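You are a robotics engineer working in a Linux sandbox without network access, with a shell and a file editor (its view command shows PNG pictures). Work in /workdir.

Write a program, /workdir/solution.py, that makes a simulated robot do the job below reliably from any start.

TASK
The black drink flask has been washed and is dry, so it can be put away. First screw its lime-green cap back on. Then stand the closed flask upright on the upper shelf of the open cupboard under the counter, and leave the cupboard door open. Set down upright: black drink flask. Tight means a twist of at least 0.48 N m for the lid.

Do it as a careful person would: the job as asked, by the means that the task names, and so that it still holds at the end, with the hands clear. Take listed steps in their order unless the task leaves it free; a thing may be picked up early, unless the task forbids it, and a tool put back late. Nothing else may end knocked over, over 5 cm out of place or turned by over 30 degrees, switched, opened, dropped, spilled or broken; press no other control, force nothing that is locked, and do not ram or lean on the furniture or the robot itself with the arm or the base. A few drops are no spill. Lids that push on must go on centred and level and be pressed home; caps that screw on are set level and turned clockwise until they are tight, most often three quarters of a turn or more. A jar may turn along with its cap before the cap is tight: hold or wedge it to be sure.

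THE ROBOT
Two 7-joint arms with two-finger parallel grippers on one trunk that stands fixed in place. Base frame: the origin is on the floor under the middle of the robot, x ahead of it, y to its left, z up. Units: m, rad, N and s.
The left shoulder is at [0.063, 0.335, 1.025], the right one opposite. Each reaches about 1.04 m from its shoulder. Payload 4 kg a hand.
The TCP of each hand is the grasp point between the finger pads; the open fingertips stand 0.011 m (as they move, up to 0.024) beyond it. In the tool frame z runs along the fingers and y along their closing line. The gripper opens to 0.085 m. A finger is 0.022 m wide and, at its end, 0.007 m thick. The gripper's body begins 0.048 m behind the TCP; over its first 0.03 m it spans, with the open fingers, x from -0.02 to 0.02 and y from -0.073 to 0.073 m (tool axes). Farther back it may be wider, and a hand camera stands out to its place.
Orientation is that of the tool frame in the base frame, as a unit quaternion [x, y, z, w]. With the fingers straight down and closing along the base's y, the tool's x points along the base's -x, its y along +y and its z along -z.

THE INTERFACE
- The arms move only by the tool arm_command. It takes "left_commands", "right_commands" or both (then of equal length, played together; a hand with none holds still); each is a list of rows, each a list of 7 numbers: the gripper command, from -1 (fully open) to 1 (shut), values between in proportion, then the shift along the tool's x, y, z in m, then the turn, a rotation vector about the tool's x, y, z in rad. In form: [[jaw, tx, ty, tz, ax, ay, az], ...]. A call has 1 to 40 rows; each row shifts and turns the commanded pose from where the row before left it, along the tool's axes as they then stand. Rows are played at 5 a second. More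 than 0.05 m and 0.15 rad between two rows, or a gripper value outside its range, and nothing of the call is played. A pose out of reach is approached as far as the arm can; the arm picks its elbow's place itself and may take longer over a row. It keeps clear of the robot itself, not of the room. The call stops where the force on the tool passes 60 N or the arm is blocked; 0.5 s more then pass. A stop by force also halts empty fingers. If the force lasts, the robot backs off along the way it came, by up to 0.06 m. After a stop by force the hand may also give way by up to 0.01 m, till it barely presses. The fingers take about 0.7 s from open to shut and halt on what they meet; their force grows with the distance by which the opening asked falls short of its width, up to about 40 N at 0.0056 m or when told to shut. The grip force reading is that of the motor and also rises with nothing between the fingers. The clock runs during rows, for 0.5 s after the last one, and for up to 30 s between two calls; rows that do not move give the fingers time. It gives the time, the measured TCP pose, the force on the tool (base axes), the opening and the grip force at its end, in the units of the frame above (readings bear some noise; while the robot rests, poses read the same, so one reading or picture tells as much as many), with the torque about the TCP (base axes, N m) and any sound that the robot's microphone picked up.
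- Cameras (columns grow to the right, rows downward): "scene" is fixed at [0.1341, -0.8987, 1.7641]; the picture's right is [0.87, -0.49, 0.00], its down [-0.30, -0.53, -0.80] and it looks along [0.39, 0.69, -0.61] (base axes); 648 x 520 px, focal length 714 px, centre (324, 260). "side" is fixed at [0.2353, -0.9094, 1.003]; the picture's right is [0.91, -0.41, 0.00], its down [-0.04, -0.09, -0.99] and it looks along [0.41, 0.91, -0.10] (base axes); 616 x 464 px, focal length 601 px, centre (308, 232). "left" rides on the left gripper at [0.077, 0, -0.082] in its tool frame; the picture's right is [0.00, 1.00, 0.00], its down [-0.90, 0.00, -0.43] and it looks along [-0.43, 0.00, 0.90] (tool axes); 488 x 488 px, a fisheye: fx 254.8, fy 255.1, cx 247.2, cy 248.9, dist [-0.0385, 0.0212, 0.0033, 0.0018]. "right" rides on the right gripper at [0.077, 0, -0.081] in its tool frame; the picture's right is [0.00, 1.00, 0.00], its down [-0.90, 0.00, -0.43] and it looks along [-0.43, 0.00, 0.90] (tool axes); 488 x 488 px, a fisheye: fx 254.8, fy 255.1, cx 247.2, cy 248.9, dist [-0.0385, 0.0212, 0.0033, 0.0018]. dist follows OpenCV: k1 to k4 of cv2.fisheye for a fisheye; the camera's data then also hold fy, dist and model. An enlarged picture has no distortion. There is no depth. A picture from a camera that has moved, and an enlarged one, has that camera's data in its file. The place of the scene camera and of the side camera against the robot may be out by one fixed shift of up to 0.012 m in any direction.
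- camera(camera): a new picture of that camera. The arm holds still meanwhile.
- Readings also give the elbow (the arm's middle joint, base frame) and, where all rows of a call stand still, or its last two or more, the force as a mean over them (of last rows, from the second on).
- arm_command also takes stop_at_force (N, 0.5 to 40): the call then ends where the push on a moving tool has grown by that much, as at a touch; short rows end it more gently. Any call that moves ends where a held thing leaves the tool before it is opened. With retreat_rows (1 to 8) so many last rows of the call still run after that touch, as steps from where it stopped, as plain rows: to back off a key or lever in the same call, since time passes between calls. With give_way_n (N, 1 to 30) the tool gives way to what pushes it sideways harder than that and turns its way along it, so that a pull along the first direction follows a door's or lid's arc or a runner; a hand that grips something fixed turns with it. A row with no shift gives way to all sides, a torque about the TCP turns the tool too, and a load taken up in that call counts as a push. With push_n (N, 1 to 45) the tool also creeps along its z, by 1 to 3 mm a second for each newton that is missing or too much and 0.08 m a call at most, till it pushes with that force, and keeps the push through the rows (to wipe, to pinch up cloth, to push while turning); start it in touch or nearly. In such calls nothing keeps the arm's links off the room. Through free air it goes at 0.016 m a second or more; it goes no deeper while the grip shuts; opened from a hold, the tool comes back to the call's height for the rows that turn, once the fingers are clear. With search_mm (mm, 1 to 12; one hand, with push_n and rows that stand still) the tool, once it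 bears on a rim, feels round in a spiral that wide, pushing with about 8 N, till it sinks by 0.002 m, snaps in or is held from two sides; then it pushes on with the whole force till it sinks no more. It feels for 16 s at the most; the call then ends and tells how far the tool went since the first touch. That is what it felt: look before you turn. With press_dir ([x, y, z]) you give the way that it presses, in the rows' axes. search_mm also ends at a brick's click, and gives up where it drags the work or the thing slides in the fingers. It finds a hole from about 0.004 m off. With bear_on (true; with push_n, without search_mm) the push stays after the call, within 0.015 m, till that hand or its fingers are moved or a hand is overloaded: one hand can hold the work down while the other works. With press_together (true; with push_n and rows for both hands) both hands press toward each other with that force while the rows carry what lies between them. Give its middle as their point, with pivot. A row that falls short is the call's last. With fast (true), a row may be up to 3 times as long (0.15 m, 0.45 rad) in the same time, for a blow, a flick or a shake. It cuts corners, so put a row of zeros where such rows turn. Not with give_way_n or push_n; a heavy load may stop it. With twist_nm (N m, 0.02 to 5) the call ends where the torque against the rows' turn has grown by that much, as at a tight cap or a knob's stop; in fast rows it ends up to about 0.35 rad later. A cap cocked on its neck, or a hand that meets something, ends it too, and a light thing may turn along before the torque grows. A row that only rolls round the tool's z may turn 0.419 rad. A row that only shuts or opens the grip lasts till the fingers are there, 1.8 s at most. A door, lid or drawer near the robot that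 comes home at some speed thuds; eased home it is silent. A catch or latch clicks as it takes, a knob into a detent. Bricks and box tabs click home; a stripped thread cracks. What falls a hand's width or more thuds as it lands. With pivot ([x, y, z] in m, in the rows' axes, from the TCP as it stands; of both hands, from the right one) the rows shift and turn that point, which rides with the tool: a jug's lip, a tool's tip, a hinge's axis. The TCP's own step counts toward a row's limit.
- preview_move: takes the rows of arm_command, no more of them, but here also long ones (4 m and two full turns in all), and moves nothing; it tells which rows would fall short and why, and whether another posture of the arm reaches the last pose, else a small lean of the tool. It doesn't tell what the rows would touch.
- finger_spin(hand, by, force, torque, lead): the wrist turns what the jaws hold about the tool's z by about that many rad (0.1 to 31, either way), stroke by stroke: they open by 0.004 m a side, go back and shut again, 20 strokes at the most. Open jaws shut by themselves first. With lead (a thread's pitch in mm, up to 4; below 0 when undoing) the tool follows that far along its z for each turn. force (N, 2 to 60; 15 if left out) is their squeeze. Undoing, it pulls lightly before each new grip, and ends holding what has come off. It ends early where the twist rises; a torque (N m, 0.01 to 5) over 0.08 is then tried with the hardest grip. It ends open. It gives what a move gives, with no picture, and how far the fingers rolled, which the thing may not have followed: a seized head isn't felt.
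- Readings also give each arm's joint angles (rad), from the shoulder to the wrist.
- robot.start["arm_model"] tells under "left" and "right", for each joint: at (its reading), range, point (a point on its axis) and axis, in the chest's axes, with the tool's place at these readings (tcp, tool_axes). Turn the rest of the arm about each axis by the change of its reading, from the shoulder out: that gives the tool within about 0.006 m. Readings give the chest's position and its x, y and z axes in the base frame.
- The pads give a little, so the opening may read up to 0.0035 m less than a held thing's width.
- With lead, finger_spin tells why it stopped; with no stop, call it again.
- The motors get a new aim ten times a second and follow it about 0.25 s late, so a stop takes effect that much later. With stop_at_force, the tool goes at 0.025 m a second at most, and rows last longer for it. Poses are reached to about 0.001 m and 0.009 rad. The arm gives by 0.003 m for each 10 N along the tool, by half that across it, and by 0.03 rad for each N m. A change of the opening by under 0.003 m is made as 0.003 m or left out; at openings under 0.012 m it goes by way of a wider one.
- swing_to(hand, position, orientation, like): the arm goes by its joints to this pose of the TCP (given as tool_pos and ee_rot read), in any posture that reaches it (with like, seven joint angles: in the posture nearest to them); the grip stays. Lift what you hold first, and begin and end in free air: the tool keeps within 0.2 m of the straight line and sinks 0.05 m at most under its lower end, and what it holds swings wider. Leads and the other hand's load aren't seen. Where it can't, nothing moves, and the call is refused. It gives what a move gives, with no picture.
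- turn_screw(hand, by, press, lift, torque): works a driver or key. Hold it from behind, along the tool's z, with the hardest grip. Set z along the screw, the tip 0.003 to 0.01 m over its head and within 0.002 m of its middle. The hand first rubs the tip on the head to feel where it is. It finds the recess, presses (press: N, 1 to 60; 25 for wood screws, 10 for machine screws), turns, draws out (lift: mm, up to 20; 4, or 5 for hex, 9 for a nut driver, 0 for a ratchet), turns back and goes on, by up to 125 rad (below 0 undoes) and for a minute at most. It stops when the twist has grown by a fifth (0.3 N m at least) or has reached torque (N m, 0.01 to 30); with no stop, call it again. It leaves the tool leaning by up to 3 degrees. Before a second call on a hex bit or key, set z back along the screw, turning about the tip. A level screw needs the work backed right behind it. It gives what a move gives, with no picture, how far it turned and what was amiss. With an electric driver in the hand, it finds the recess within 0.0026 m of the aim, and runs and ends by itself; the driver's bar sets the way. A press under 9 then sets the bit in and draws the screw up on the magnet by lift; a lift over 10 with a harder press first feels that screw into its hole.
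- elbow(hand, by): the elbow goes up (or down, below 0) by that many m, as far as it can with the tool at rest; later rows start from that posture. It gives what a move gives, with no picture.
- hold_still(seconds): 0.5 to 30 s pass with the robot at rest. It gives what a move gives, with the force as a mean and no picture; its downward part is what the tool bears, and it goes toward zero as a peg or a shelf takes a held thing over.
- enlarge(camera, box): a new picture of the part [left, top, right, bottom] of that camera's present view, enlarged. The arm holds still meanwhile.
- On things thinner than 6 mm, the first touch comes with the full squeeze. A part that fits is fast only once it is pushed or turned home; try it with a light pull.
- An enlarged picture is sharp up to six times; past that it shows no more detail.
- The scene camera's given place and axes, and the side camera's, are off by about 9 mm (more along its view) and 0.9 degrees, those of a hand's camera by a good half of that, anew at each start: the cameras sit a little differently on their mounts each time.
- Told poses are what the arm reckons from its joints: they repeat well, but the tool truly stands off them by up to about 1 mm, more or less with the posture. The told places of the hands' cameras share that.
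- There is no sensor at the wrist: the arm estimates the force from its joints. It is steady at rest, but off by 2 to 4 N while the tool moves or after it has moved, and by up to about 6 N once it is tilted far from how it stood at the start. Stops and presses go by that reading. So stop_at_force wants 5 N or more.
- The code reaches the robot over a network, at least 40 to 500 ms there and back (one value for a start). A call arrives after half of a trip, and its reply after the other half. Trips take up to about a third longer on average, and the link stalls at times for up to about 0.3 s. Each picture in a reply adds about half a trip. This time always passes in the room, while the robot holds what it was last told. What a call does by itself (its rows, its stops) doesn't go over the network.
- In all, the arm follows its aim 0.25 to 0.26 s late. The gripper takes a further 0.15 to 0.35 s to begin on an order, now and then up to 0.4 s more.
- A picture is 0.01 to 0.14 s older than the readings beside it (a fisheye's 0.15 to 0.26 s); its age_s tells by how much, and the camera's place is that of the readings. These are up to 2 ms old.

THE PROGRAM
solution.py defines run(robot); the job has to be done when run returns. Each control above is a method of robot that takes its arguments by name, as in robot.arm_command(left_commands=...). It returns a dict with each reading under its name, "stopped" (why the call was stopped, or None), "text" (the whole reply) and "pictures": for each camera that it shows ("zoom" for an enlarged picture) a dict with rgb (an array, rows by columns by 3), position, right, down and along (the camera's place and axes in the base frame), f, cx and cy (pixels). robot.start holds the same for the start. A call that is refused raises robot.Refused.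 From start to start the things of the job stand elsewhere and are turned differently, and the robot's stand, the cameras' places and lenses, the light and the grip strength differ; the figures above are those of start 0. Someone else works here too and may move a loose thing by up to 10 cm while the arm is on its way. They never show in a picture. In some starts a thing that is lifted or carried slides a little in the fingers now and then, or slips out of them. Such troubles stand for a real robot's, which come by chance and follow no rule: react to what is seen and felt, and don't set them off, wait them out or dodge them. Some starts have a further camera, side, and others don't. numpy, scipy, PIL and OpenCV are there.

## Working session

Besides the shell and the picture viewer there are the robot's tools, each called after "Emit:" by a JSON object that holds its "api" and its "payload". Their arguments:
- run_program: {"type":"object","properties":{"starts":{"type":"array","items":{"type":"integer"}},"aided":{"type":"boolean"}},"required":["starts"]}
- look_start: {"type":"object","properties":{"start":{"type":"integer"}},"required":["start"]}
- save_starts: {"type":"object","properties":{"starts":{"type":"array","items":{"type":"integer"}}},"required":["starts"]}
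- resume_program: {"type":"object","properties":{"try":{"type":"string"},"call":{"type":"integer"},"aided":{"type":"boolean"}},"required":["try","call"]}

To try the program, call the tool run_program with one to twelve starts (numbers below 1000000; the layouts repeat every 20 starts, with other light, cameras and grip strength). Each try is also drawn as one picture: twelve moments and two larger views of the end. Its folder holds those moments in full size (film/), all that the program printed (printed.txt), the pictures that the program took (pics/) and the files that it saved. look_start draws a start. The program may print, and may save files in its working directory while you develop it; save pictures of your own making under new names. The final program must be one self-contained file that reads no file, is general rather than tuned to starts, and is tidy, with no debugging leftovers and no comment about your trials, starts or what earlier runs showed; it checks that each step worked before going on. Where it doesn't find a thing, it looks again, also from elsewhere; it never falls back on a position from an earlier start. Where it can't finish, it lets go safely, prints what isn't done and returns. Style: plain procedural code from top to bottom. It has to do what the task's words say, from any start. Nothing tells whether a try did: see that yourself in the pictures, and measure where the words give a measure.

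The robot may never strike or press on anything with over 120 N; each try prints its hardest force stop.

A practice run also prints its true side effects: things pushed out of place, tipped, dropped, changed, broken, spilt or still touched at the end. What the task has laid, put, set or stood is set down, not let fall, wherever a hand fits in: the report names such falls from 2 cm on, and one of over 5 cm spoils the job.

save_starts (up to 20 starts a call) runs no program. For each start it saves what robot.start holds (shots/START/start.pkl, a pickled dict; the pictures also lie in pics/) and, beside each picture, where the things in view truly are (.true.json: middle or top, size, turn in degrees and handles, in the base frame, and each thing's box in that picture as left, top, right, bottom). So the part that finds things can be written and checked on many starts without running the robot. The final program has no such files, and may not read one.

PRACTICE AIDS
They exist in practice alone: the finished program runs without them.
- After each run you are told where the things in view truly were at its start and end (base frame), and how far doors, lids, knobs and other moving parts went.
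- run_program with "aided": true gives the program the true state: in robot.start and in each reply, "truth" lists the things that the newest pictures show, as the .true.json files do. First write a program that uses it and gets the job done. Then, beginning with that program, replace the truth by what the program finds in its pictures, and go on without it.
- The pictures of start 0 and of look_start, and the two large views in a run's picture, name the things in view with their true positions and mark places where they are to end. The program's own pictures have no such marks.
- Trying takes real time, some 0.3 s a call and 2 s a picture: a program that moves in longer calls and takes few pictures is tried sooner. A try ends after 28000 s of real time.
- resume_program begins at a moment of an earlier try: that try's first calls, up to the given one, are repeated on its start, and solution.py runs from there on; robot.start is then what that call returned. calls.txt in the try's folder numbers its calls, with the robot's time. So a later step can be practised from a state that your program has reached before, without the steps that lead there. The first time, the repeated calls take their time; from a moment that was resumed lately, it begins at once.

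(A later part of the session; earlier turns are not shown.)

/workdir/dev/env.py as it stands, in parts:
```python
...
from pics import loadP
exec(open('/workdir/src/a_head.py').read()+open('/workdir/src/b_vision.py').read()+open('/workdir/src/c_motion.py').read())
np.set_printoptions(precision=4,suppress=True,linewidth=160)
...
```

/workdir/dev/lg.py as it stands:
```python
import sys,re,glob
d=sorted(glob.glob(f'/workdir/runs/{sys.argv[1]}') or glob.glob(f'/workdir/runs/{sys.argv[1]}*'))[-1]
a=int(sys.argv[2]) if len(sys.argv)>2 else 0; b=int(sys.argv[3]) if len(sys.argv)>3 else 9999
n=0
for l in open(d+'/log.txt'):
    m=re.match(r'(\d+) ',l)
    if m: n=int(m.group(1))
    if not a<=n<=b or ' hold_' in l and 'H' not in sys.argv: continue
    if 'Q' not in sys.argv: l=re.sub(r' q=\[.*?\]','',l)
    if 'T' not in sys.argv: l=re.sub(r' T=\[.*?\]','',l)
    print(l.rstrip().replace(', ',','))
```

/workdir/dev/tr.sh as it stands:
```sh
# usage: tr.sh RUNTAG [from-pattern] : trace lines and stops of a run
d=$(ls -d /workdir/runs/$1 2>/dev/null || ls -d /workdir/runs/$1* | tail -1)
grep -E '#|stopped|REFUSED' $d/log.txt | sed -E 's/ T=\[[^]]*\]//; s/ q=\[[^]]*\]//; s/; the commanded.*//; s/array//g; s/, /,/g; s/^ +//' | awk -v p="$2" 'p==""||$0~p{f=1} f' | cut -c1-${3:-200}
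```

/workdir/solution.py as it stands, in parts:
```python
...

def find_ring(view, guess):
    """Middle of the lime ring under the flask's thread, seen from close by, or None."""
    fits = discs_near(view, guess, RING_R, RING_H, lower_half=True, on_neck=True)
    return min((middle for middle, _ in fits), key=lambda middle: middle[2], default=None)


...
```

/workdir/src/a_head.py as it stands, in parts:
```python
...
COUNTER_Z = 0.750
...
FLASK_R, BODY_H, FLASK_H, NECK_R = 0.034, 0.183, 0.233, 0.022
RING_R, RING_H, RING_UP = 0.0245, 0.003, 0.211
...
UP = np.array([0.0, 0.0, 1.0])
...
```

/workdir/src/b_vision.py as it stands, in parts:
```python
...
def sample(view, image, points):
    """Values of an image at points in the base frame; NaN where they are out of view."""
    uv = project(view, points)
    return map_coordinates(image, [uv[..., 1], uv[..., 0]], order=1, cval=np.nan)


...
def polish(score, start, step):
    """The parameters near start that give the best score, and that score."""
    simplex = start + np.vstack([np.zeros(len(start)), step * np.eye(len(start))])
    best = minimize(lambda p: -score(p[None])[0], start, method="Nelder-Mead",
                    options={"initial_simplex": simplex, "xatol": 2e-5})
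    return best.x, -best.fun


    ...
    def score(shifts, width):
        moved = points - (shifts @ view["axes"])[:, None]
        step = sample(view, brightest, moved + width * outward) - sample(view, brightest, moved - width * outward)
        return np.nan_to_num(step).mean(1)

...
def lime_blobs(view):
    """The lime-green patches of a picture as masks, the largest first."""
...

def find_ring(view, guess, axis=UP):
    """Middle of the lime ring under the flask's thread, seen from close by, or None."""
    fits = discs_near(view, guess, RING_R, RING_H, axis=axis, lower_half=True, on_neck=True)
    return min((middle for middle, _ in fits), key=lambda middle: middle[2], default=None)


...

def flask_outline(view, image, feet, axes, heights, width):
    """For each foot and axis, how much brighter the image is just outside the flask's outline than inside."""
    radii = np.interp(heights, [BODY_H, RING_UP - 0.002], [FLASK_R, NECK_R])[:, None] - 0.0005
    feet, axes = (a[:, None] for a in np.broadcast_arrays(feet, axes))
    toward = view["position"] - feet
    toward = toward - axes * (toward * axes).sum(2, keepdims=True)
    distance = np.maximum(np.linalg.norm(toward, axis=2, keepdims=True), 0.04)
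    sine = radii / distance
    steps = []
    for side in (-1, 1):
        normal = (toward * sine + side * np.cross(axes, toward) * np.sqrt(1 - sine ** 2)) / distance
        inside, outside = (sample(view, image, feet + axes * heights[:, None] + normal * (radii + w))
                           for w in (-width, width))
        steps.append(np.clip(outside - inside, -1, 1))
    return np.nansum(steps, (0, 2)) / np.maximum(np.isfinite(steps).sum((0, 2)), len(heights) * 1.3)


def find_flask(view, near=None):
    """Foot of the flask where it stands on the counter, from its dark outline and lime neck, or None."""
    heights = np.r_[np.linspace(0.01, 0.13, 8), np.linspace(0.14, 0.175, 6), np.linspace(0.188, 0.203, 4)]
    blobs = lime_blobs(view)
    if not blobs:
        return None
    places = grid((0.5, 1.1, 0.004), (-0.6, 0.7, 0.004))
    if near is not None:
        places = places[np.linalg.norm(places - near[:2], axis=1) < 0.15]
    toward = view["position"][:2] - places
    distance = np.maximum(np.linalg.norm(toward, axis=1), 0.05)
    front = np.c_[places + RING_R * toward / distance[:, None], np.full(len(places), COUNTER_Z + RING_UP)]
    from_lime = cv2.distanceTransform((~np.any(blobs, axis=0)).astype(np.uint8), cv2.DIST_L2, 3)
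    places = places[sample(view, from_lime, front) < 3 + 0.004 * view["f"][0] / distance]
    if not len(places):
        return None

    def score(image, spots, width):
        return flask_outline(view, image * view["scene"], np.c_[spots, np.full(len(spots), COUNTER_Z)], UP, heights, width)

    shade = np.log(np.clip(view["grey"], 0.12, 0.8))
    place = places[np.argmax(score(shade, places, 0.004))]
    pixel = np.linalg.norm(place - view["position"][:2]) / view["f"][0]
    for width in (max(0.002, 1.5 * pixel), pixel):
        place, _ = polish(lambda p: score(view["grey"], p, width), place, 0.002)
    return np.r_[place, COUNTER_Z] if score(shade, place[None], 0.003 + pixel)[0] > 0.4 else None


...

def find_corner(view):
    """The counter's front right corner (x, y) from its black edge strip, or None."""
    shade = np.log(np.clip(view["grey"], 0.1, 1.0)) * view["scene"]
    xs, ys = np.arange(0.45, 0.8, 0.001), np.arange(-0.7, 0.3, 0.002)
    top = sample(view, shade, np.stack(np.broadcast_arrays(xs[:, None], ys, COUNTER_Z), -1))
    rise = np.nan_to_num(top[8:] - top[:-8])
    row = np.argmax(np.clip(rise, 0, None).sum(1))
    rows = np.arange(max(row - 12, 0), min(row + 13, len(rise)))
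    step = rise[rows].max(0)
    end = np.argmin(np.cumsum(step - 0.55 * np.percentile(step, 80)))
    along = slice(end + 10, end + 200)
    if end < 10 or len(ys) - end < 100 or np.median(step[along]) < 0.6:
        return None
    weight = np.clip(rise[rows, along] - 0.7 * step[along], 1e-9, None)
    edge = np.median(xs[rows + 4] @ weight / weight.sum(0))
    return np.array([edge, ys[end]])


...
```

```bash
cd /workdir && python3 dev/ev.py 015; sh dev/tr.sh 015_start4 | head -150
```

```text
015_start13 | 39/p12:slide l[-2,2,-12] | 117/p35:slide l[0,2,-2] | 120/p36:slide l[0,1,-2] | spin4.311 | spin0.017 | 185/p52:slide r[-2,1,-2] | 188/p53:slide r[-1,1,-2] | 191/p54:slide r[-1,0,-2] || 
015_start3 | 42/p13:slide l[-2,3,-10] | 107/p32:slide l[-2,4,-10] | spin4.311 | spin0.017 | 190/p54:slide r[6,-3,-13] | 193/p55:slide r[8,-3,-14] | 196/p56:slide r[8,-4,-13] || 
015_start4 | 39/p12:slide l[-2,4,-11] | 86/p25:right hand): the held thing left the tool | 122/p36:cap [1.3,13.6,-0.07,-0.03] | 128/p38:above 15.8 | 129/p38:above 15.7 || Not done: the cap is not to be seen on the counter
015_start5 | 36/p11:slide l[-2,1,-11] | spin4.311 | spin0.017 || 
015_start7 | spin4.73 | spin0.017 | 137/p38:slide r[-5,1,-8] | 140/p39:slide r[-3,1,-9] | 143/p40:slide r[-2,0,-8] || 
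015_start8 | spin4.416 | spin0.017 | 135/p37:slide r[5,-2,1] | 138/p38:slide r[4,-2,1] || 
# corner [0.5933,-0.402]
# take left 0 [0.6658,0.2845,0.75]
# take left 1 [0.6654,0.2858,0.75]
# take left 2 [0.6655,0.2855,0.75]
# take left 3 [0.6658,0.2862,0.75]
# cap [0.7304,-0.0534,0.7608] spot [0.6783,0.0816,0.75]
# slide left [0.0086,-0.1068,-0.1314]
# slide left [-0.0308,0.8905,-0.3936]
# slide left [-1.6289,3.7938,-10.7177]
40 arm_c l t=68.6 p=[0.6757,0.1459,0.9104] w=0.0651 g=23.6 F=[2.5,-0.4,0.7] {'stop_at_force': 7} ['head pan,tilt: [-0.021,0.672]',"stopped in row 4 (left hand): the force on the tool changed by as muc
# take left 0 [0.673,0.1518,0.75]
# take left 1 [0.6726,0.1534,0.75]
# take left 2 [0.6738,0.1524,0.75]
# take left 3 [0.6733,0.154,0.75]
# slide left [0.2009,0.0104,0.188]
# slide left [-0.793,0.4604,-0.2637]
67 arm_c l t=109.1 p=[0.6791,0.0788,0.9003] w=0.0651 g=23.8 F=[0.1,-1.7,1.1] {'stop_at_force': 7} ['head pan,tilt: [-0.021,0.672]',"stopped in row 6 (left hand): the force on the tool changed by as mu
# slide left [0.3166,-0.0191,0.017]
# cap [0.731,-0.0505,0.7608]
# cap [0.7299,-0.0504,0.7608]
# cap [0.7296,-0.0503,0.7608]
# cap in hand (([ 2.2,-0.1,12.9]),([-0.03,-0.01, 1.  ]))
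86 arm_c r t=140.2 p=[0.6808,0.0531,1.0178] w=0.0 g=19.2 F=[-0.9,-0.1,-3.5]  ['head pan,tilt: [-0.021,0.672]','heard: thud','stopped in row 6 (right hand): the held thing left the tool
# cap on [0.6776,0.0821,0.9613]
# cap [0.663,0.0215,0.7608] spot [0.6783,0.1565,0.75]
# slide left [-0.2754,0.4666,0.0787]
# slide left [0.2723,0.1529,0.0874]
99 arm_c l t=161.6 p=[0.6789,0.1536,0.9003] w=0.0651 g=23.4 F=[-1.6,-1.9,0.8] {'stop_at_force': 7} ['head pan,tilt: [-0.021,0.672]',"stopped in row 11 (left hand): the force on the tool changed by as 
# slide left [-0.208,0.3297,0.1622]
# cap [0.6635,0.0244,0.7608]
# cap [0.6633,0.0252,0.7608]
# cap [0.6634,0.0248,0.7608]
# cap in hand (([ 1.2,-0.1,13.1]),([-0.02,-0.01, 1.  ]))
# cap in hand (([ 1.3,-0.3,13.6]),([-0.07,-0.03, 1.  ]))
# miss [-0.9738,-0.2654] [-1.8231,-0.4257,45.9939] 3
# cap in hand (([ 1.1,-0.2,14.1]),([0.  ,0.01,1.  ]))
# miss [0.0679,0.0936] [-0.4658,0.0446,38.4934] 3
128 arm_c r t=205.6 p=[0.6718,0.1555,1.007] w=0.0493 g=22.9 F=[-0.9,1.3,-0.8] {'stop_at_force': 6} ['head pan,tilt: [-0.021,0.672]',"stopped in row 5 (right hand): the force on the tool changed by as 
# above seat 0.0158
# above seat 0.0157
# cap on [0.6778,0.1574,0.9614] (([ 0.0002,-0.001 , 0.0355]),([-0.01, 0.09, 1.  ]))
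```

```bash
cd /workdir && python3 dev/lg.py 015_start4 68 90 Q | cut -c1-190; cat dev/kin.py | head -40
```

```text
69 camera left pic21
   # slide left [0.3166,-0.0191,0.017]
70 arm_c r t=113.1 p=[0.4999,-0.1699,1.0499] w=0.0851 g=0.0 F=[-1.7,0.4,-2.5] q=[0.18,0.11,-0.36,1.88,0.44,0.74,2.36]  ['head pan,tilt: [-0.021,0.672]']
71 arm_c r t=115.9 p=[0.7237,-0.0557,1.0495] w=0.0851 g=0.1 F=[-0.1,-0.4,-1.7] q=[0.17,0.64,-0.46,1.19,0.49,0.79,2.76]  ['head pan,tilt: [-0.021,0.672]']
72 arm_c r t=118.2 p=[0.7231,-0.0552,0.8738] w=0.0851 g=0.0 F=[-1.1,1.0,-2.6] q=[0.28,0.8,-0.23,1.46,0.63,0.34,2.55]  ['head pan,tilt: [-0.021,0.672]']
74 camera right pic22
   # cap [0.731,-0.0505,0.7608]
75 arm_c r t=122.6 p=[0.7234,-0.0529,0.8027] w=0.0851 g=0.2 F=[-1.6,0.5,-1.6] q=[0.35,0.9,-0.1,1.5,0.68,0.17,2.45]  ['head pan,tilt: [-0.021,0.672]']
77 camera right pic23
   # cap [0.7299,-0.0504,0.7608]
78 arm_c r t=126.7 p=[0.7231,-0.0526,0.7735] w=0.0851 g=0.0 F=[-1.9,-0.9,-1.7] q=[0.4,0.95,-0.03,1.5,0.68,0.1,2.4]  ['head pan,tilt: [-0.021,0.672]']
80 camera right pic24
   # cap [0.7296,-0.0503,0.7608]
81 arm_c r t=131.4 p=[0.7234,-0.0527,0.7737] w=0.0493 g=23.7 F=[-1.0,-0.7,-1.4] q=[0.4,0.95,-0.03,1.5,0.68,0.11,2.4]  ['head pan,tilt: [-0.021,0.672]']
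82 arm_c r t=133.1 p=[0.7232,-0.0526,0.7852] w=0.0493 g=23.6 F=[-0.8,-1.3,-1.6] q=[0.39,0.93,-0.05,1.5,0.69,0.13,2.41]  ['head pan,tilt: [-0.021,0.672]']
84 camera right pic25
   # cap in hand (array([ 2.2,-0.1,12.9]),array([-0.03,-0.01, 1.  ]))
85 arm_c r t=138.0 p=[0.7229,-0.0526,1.0185] w=0.0493 g=23.1 F=[-0.1,0.1,-3.1] q=[0.18,0.66,-0.44,1.25,0.52,0.71,2.71]  ['head pan,tilt: [-0.021,0.672]']
86 arm_c r t=140.2 p=[0.6808,0.0531,1.0178] w=0.0 g=19.2 F=[-0.9,-0.1,-3.5] q=[0.45,0.68,-0.34,1.19,0.57,0.78,2.51]  ['head pan,tilt: [-0.021,0.672]','heard: thud','stopped in row 6 (right h
87 arm_c r t=143.0 p=[0.6807,0.0534,1.0177] w=0.0851 g=0.0 F=[-0.8,-0.1,-3.2] q=[0.45,0.68,-0.34,1.19,0.57,0.78,2.51]  ['head pan,tilt: [-0.021,0.672]']
88 arm_c r t=144.8 p=[0.6647,0.0475,1.0728] w=0.0851 g=0.0 F=[-1.1,-0.2,-1.9] q=[0.44,0.61,-0.38,1.14,0.54,0.89,2.56]  ['head pan,tilt: [-0.021,0.672]']
90 camera left pic26
   # cap on [0.6776,0.0821,0.9613]
import numpy as np, pickle
from scipy.spatial.transform import Rotation as R
from scipy.optimize import least_squares
D=pickle.load(open('/workdir/shots/0/start.pkl','rb'))
M=D['arm_model']; CH=np.array(D['chest position'])
def fk(h,q):
    m=M[h]; Rm=np.eye(3); t=np.zeros(3); pts=[]
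    for i in range(7):
        p=np.array(m['point'][i]); pts.append(Rm@p+t+CH)
        r=R.from_rotvec(np.array(m['axis'][i])/np.linalg.norm(m['axis'][i])*(q[i]-m['at'][i])).as_matrix()
        t=t+Rm@(p-r@p); Rm=Rm@r
    return Rm@np.array(m['tcp'])+t+CH, Rm@np.array(m['tool_axes']).T, np.array(pts)
def ik(h,pos,rot,q0,w=0.01):
    lo,hi=np.array(M[h]['range']).T
    def f(q):
        p,r,_=fk(h,q)
        return np.r_[(p-pos)*3,R.from_matrix(r@rot.T).as_rotvec(),w*(q-q0)]
    s=least_squares(f,np.clip(q0,lo+.06,hi-.06),bounds=(lo+.05,hi-.05))
    p,r,pts=fk(h,s.x)
    return s.x,np.linalg.norm(p-pos),R.from_matrix(r@rot.T).magnitude(),pts
def side(yaw,pitch=0):
    y,p=np.radians([yaw,pitch])
    z=np.array([np.cos(y)*np.cos(p),np.sin(y)*np.cos(p),-np.sin(p)]); yy=np.array([np.sin(y),-np.cos(y),0])
    return np.stack([np.cross(yy,z),yy,z],1)
def down(yaw,tilt=0):
    return side(yaw,90-tilt)@np.diag([-1,-1,1.])
if __name__=='__main__':
    np.set_printoptions(precision=2,suppress=True,linewidth=150)
    print(side(0),down(0))
    for h,pos,rot,q0 in [
      ('right',[0.52,-0.15,0.62],side(0,20),[0.5,1.2,0,1.5,0,-1,-0.6]),
      ('right',[0.50,-0.15,0.60],side(0,35),[0.5,1.2,0,1.5,0,-1,-0.6]),
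      ('right',[0.52,-0.15,0.58],side(-35,0),[0.5,1.2,0,1.5,0,-1,-0.6]),
      ('right',[0.73,-0.15,0.58],side(0,0),[0.5,1.2,0,1.5,0,-1,-0.6]),
      ('right',[0.79,-0.25,0.58],side(-10,0),[0.5,1.2,0,1.5,0,-1,-0.6]),
      ('left',[0.62,0.24,0.87],side(-60,0),[0.,1.,0,1.8,0,-1,-0.6]),
      ('left',[0.62,0.24,0.87],side(-30,0),[0.,1.,0,1.8,0,-1,-0.6]),
      ('left',[0.85,0.28,0.87],side(-30,0),[0.,1.,0,1.8,0,-1,-0.6]),
      ('left',[0.68,-0.2,0.87],side(-50,0),[0.,1.,0,1.8,0,-1,-0.6]),
      ('left',[0.53,-0.15,0.87],side(-45,0),[0.,1.,0,1.8,0,-1,-0.6]),
```

```bash
cd /workdir && cp -r src dev/src_015 && python3 - <<'EOF'
import re
p='src/b_vision.py'; s=open(p).read()
a=s.index('def flask_outline'); b=s.index('def find_flask')
s=s[:a]+'''def flask_outline(view, image, places, width):
    """For each place on the counter, how much brighter the image is just outside a flask there than inside."""
    heights = np.r_[np.linspace(0.01, 0.13, 8), np.linspace(0.14, 0.175, 6), np.linspace(0.188, 0.203, 4)]
    radii = np.interp(heights, [BODY_H, RING_UP - 0.002], [FLASK_R, NECK_R])[:, None] - 0.0005
    feet = np.c_[places, np.full(len(places), COUNTER_Z)][:, None]
    toward = (view["position"] - feet) * [1, 1, 0]
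    distance = np.maximum(np.linalg.norm(toward, axis=2, keepdims=True), 0.04)
    sine = radii / distance
    steps = []
    for side in (-1, 1):
        normal = (toward * sine + side * np.cross(UP, toward) * np.sqrt(1 - sine ** 2)) / distance
        inside, outside = (sample(view, image, feet + np.outer(heights, UP) + normal * (radii + w))
                           for w in (-width, width))
        steps.append(np.clip(outside - inside, -1, 1))
    return np.nansum(steps, (0, 2)) / np.maximum(np.isfinite(steps).sum((0, 2)), len(heights) * 1.3)


'''+s[b:]
s=s.replace('''    heights = np.r_[np.linspace(0.01, 0.13, 8), np.linspace(0.14, 0.175, 6), np.linspace(0.188, 0.203, 4)]
    blobs = lime_blobs(view)''','''    blobs = lime_blobs(view)''')
a=s.index('\n    def score(image, spots, width):'); b=s.index('def find_corner')
s=s[:a]+'''    grey = view["grey"] * view["scene"]
    shade = np.log(np.clip(grey, 0.12, 0.8))
    place = places[np.argmax(flask_outline(view, shade, places, 0.004))]
    pixel = np.linalg.norm(place - view["position"][:2]) / view["f"][0]
    for width in (max(0.002, 1.5 * pixel), pixel):
        place = polish(lambda trials: flask_outline(view, grey, trials, width), place, 0.002)
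    return np.r_[place, COUNTER_Z] if flask_outline(view, shade, place[None], 0.003 + pixel)[0] > 0.4 else None


'''+s[b:]
s=s.replace('''"""The parameters near start that give the best score, and that score."""''','''"""The parameters near start that give the best score."""''')
s=s.replace('''    best = minimize(lambda p: -score(p[None])[0], start, method="Nelder-Mead",
                    options={"initial_simplex": simplex, "xatol": 2e-5})
    return best.x, -best.fun''','''    return minimize(lambda p: -score(p[None])[0], start, method="Nelder-Mead",
                    options={"initial_simplex": simplex, "xatol": 2e-5}).x''')
s=s.replace('''def find_ring(view, guess, axis=UP):''','''def find_ring(view, guess):''').replace("RING_H, axis=axis, lower_half","RING_H, lower_half")
open(p,'w').write(s)
EOF
for t in 014_start1 015_start13 015_start3 015_start5 015_start7 015_start8; do sh dev/tr.sh $t | grep -E 'cap on|rolled|ring on|corner|spot' | cut -c1-170; done
```

```text
# corner [0.5964,-0.398]
# cap [0.7335,-0.0487,0.7608] spot [0.6814,0.0863,0.75]
# cap on [0.681,0.085,0.9617] (([-0.0004,-0.0013, 0.0181]),([-0.01,-0.  , 1.  ]))
# cap on [0.6855,-0.2218,0.9616] (([-0.    ,-0.0006, 0.0179]),([-0.01,-0.01, 1.  ]))
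95 finge r t=132.2 p=[0.6866,-0.2205,0.9889] w=0.0727 g=0.0 F=[-1.0,0.9,0.6] {'by': 12,'force': 20,'torque': 0.68,'lead': 4.0} ['fingers rolled: 4.311','strokes: 3','stop
# {'fingers rolled': 4.311,'strokes': 3} the twist at the wrist rose to the torque asked for
96 finge r t=145.2 p=[0.6872,-0.2199,0.9892] w=0.0727 g=0.0 F=[-0.3,0.7,0.6] {'by': 12,'force': 20,'torque': 0.68,'lead': 4.0} ['fingers rolled: 0.017','strokes: 2','stop
# {'fingers rolled': 0.017,'strokes': 2} the twist at the wrist rose to the torque asked for
# cap on [0.6855,-0.2192,0.9615] (([-0.    , 0.002 , 0.0147]),([ 0.  ,-0.02, 1.  ]))
# spot [0.7414,-0.231,0.444] -19.3913
# ring on the shelf [0.7491,-0.2305,0.6567]
# corner [0.6456,-0.45]
# cap [0.7834,-0.1015,0.7608] spot [0.7306,0.0335,0.75]
# cap on [0.7309,0.0324,0.9607] (([ 0.0002,-0.0002, 0.0174]),([-0.01, 0.03, 1.  ]))
# cap on [0.7051,-0.2201,0.9604] (([ 0.0001,-0.0001, 0.0171]),([-0.01, 0.02, 1.  ]))
146 finge r t=224.7 p=[0.7046,-0.2206,0.9875] w=0.0732 g=0.1 F=[0.4,-1.6,0.4] {'by': 12,'force': 20,'torque': 0.68,'lead': 4.0} ['fingers rolled: 4.311','strokes: 3','sto
# {'fingers rolled': 4.311,'strokes': 3} the twist at the wrist rose to the torque asked for
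147 finge r t=237.4 p=[0.704,-0.2201,0.9879] w=0.0732 g=0.1 F=[0.6,-0.9,0.4] {'by': 12,'force': 20,'torque': 0.68,'lead': 4.0} ['fingers rolled: 0.017','strokes: 2','stop
# {'fingers rolled': 0.017,'strokes': 2} the twist at the wrist rose to the torque asked for
# cap on [0.7053,-0.2202,0.9607] (([0.0003,0.    ,0.0142]),([-0.01, 0.02, 1.  ]))
# spot [0.7906,-0.291,0.444] -20.0
# ring on the shelf [0.7968,-0.2945,0.6552]
# corner [0.5923,-0.396]
# cap [0.7279,-0.051,0.7608] spot [0.6773,0.084,0.75]
# cap on [0.6766,0.085,0.9623] (([ 0.0006,-0.001 , 0.0188]),([0.01,0.02,1.  ]))
# cap on [0.6826,-0.2198,0.9622] (([0.    ,0.0001,0.019 ]),([0.  ,0.02,1.  ]))
151 finge r t=187.6 p=[0.6816,-0.2186,0.9894] w=0.0739 g=0.0 F=[-1.2,0.3,0.4] {'by': 12,'force': 20,'torque': 0.68,'lead': 4.0} ['fingers rolled: 4.311','strokes: 3','sto
# {'fingers rolled': 4.311,'strokes': 3} the twist at the wrist rose to the torque asked for
152 finge r t=200.6 p=[0.6818,-0.2181,0.9908] w=0.0719 g=0.1 F=[-0.9,1.4,1.3] {'by': 12,'force': 20,'torque': 0.68,'lead': 4.0} ['fingers rolled: 0.017','strokes: 2','sto
# {'fingers rolled': 0.017,'strokes': 2} the twist at the wrist rose to the torque asked for
# cap on [0.6825,-0.2186,0.9626] (([-0.    , 0.0007, 0.016 ]),([0.01,0.01,1.  ]))
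# spot [0.7373,-0.229,0.444] -19.3913
# ring on the shelf [0.7442,-0.231,0.6561]
# corner [0.6414,-0.352]
# cap [0.777,-0.0035,0.7608] spot [0.7264,0.1315,0.75]
# cap on [0.7267,0.1318,0.9604] (([ 0.0004,-0.0007, 0.0173]),([-0.01, 0.02, 1.  ]))
# cap on [0.7053,-0.2208,0.9601] (([ 0.0002,-0.0007, 0.0168]),([-0.01, 0.02, 1.  ]))
125 finge r t=171.9 p=[0.7039,-0.2196,0.9889] w=0.073 g=0.1 F=[1.2,0.6,1.0] {'by': 12,'force': 20,'torque': 0.68,'lead': 4.0} ['fingers rolled: 4.311','strokes: 3','stopp
# {'fingers rolled': 4.311,'strokes': 3} the twist at the wrist rose to the torque asked for
126 finge r t=184.4 p=[0.7038,-0.2187,0.9886] w=0.073 g=0.0 F=[0.1,0.6,0.1] {'by': 12,'force': 20,'torque': 0.68,'lead': 4.0} ['fingers rolled: 0.017','strokes: 2','stopp
# {'fingers rolled': 0.017,'strokes': 2} the twist at the wrist rose to the torque asked for
# cap on [0.7042,-0.2197,0.9601] (([-0.0012, 0.0007, 0.0136]),([0.  ,0.01,1.  ]))
# spot [0.7864,-0.069,0.444] -9.3043
# ring on the shelf [0.7859,-0.0666,0.6547]
# corner [0.5986,-0.502]
# cap [0.7393,-0.1533,0.7608] spot [0.6836,-0.0183,0.75]
# cap on [0.6836,-0.0187,0.9607] (([ 0.0005,-0.0003, 0.0175]),([-0.01, 0.01, 1.  ]))
# cap on [0.6892,-0.2217,0.9605] (([-0.0001,-0.0002, 0.0172]),([-0.01, 0.01, 1.  ]))
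98 finge r t=148.9 p=[0.6886,-0.2188,0.9886] w=0.0739 g=0.0 F=[0.2,1.5,1.7] {'by': 12,'force': 20,'torque': 0.68,'lead': 4.0} ['fingers rolled: 4.73','strokes: 3','stoppe
# {'fingers rolled': 4.73,'strokes': 3} the twist at the wrist rose to the torque asked for
99 finge r t=161.6 p=[0.6891,-0.2187,0.9896] w=0.0733 g=0.0 F=[0.3,0.2,2.6] {'by': 12,'force': 20,'torque': 0.68,'lead': 4.0} ['fingers rolled: 0.017','strokes: 2','stopp
# {'fingers rolled': 0.017,'strokes': 2} the twist at the wrist rose to the torque asked for
# cap on [0.6883,-0.2181,0.9609] (([-0.0008, 0.003 , 0.0144]),([ 0.  ,-0.01, 1.  ]))
# spot [0.7436,-0.343,0.444] -20.0
# ring on the shelf [0.7533,-0.3453,0.6551]
# corner [0.5894,-0.396]
# cap [0.7239,-0.0464,0.7608] spot [0.6744,0.0886,0.75]
# cap on [0.6768,0.0878,0.9606] (([ 0.0001,-0.    , 0.0177]),([-0.  , 0.04, 1.  ]))
# cap on [0.6806,-0.2216,0.9609] (([ 0.0001,-0.0003, 0.0176]),([-0.01, 0.04, 1.  ]))
93 finge r t=143.3 p=[0.6798,-0.2223,0.989] w=0.0739 g=0.1 F=[-1.2,0.7,1.5] {'by': 12,'force': 20,'torque': 0.68,'lead': 4.0} ['fingers rolled: 4.416','strokes: 3','stopp
# {'fingers rolled': 4.416,'strokes': 3} the twist at the wrist rose to the torque asked for
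94 finge r t=155.9 p=[0.6785,-0.2217,0.9893] w=0.0731 g=0.1 F=[0.3,-0.6,1.0] {'by': 12,'force': 20,'torque': 0.68,'lead': 4.0} ['fingers rolled: 0.017','strokes: 2','stop
# {'fingers rolled': 0.017,'strokes': 2} the twist at the wrist rose to the torque asked for
# cap on [0.681,-0.222,0.9608] (([ 0.0005,-0.001 , 0.0145]),([-0.01, 0.02, 1.  ]))
# spot [0.7344,-0.113,0.444] -9.3043
# ring on the shelf [0.7337,-0.1112,0.6565]
```

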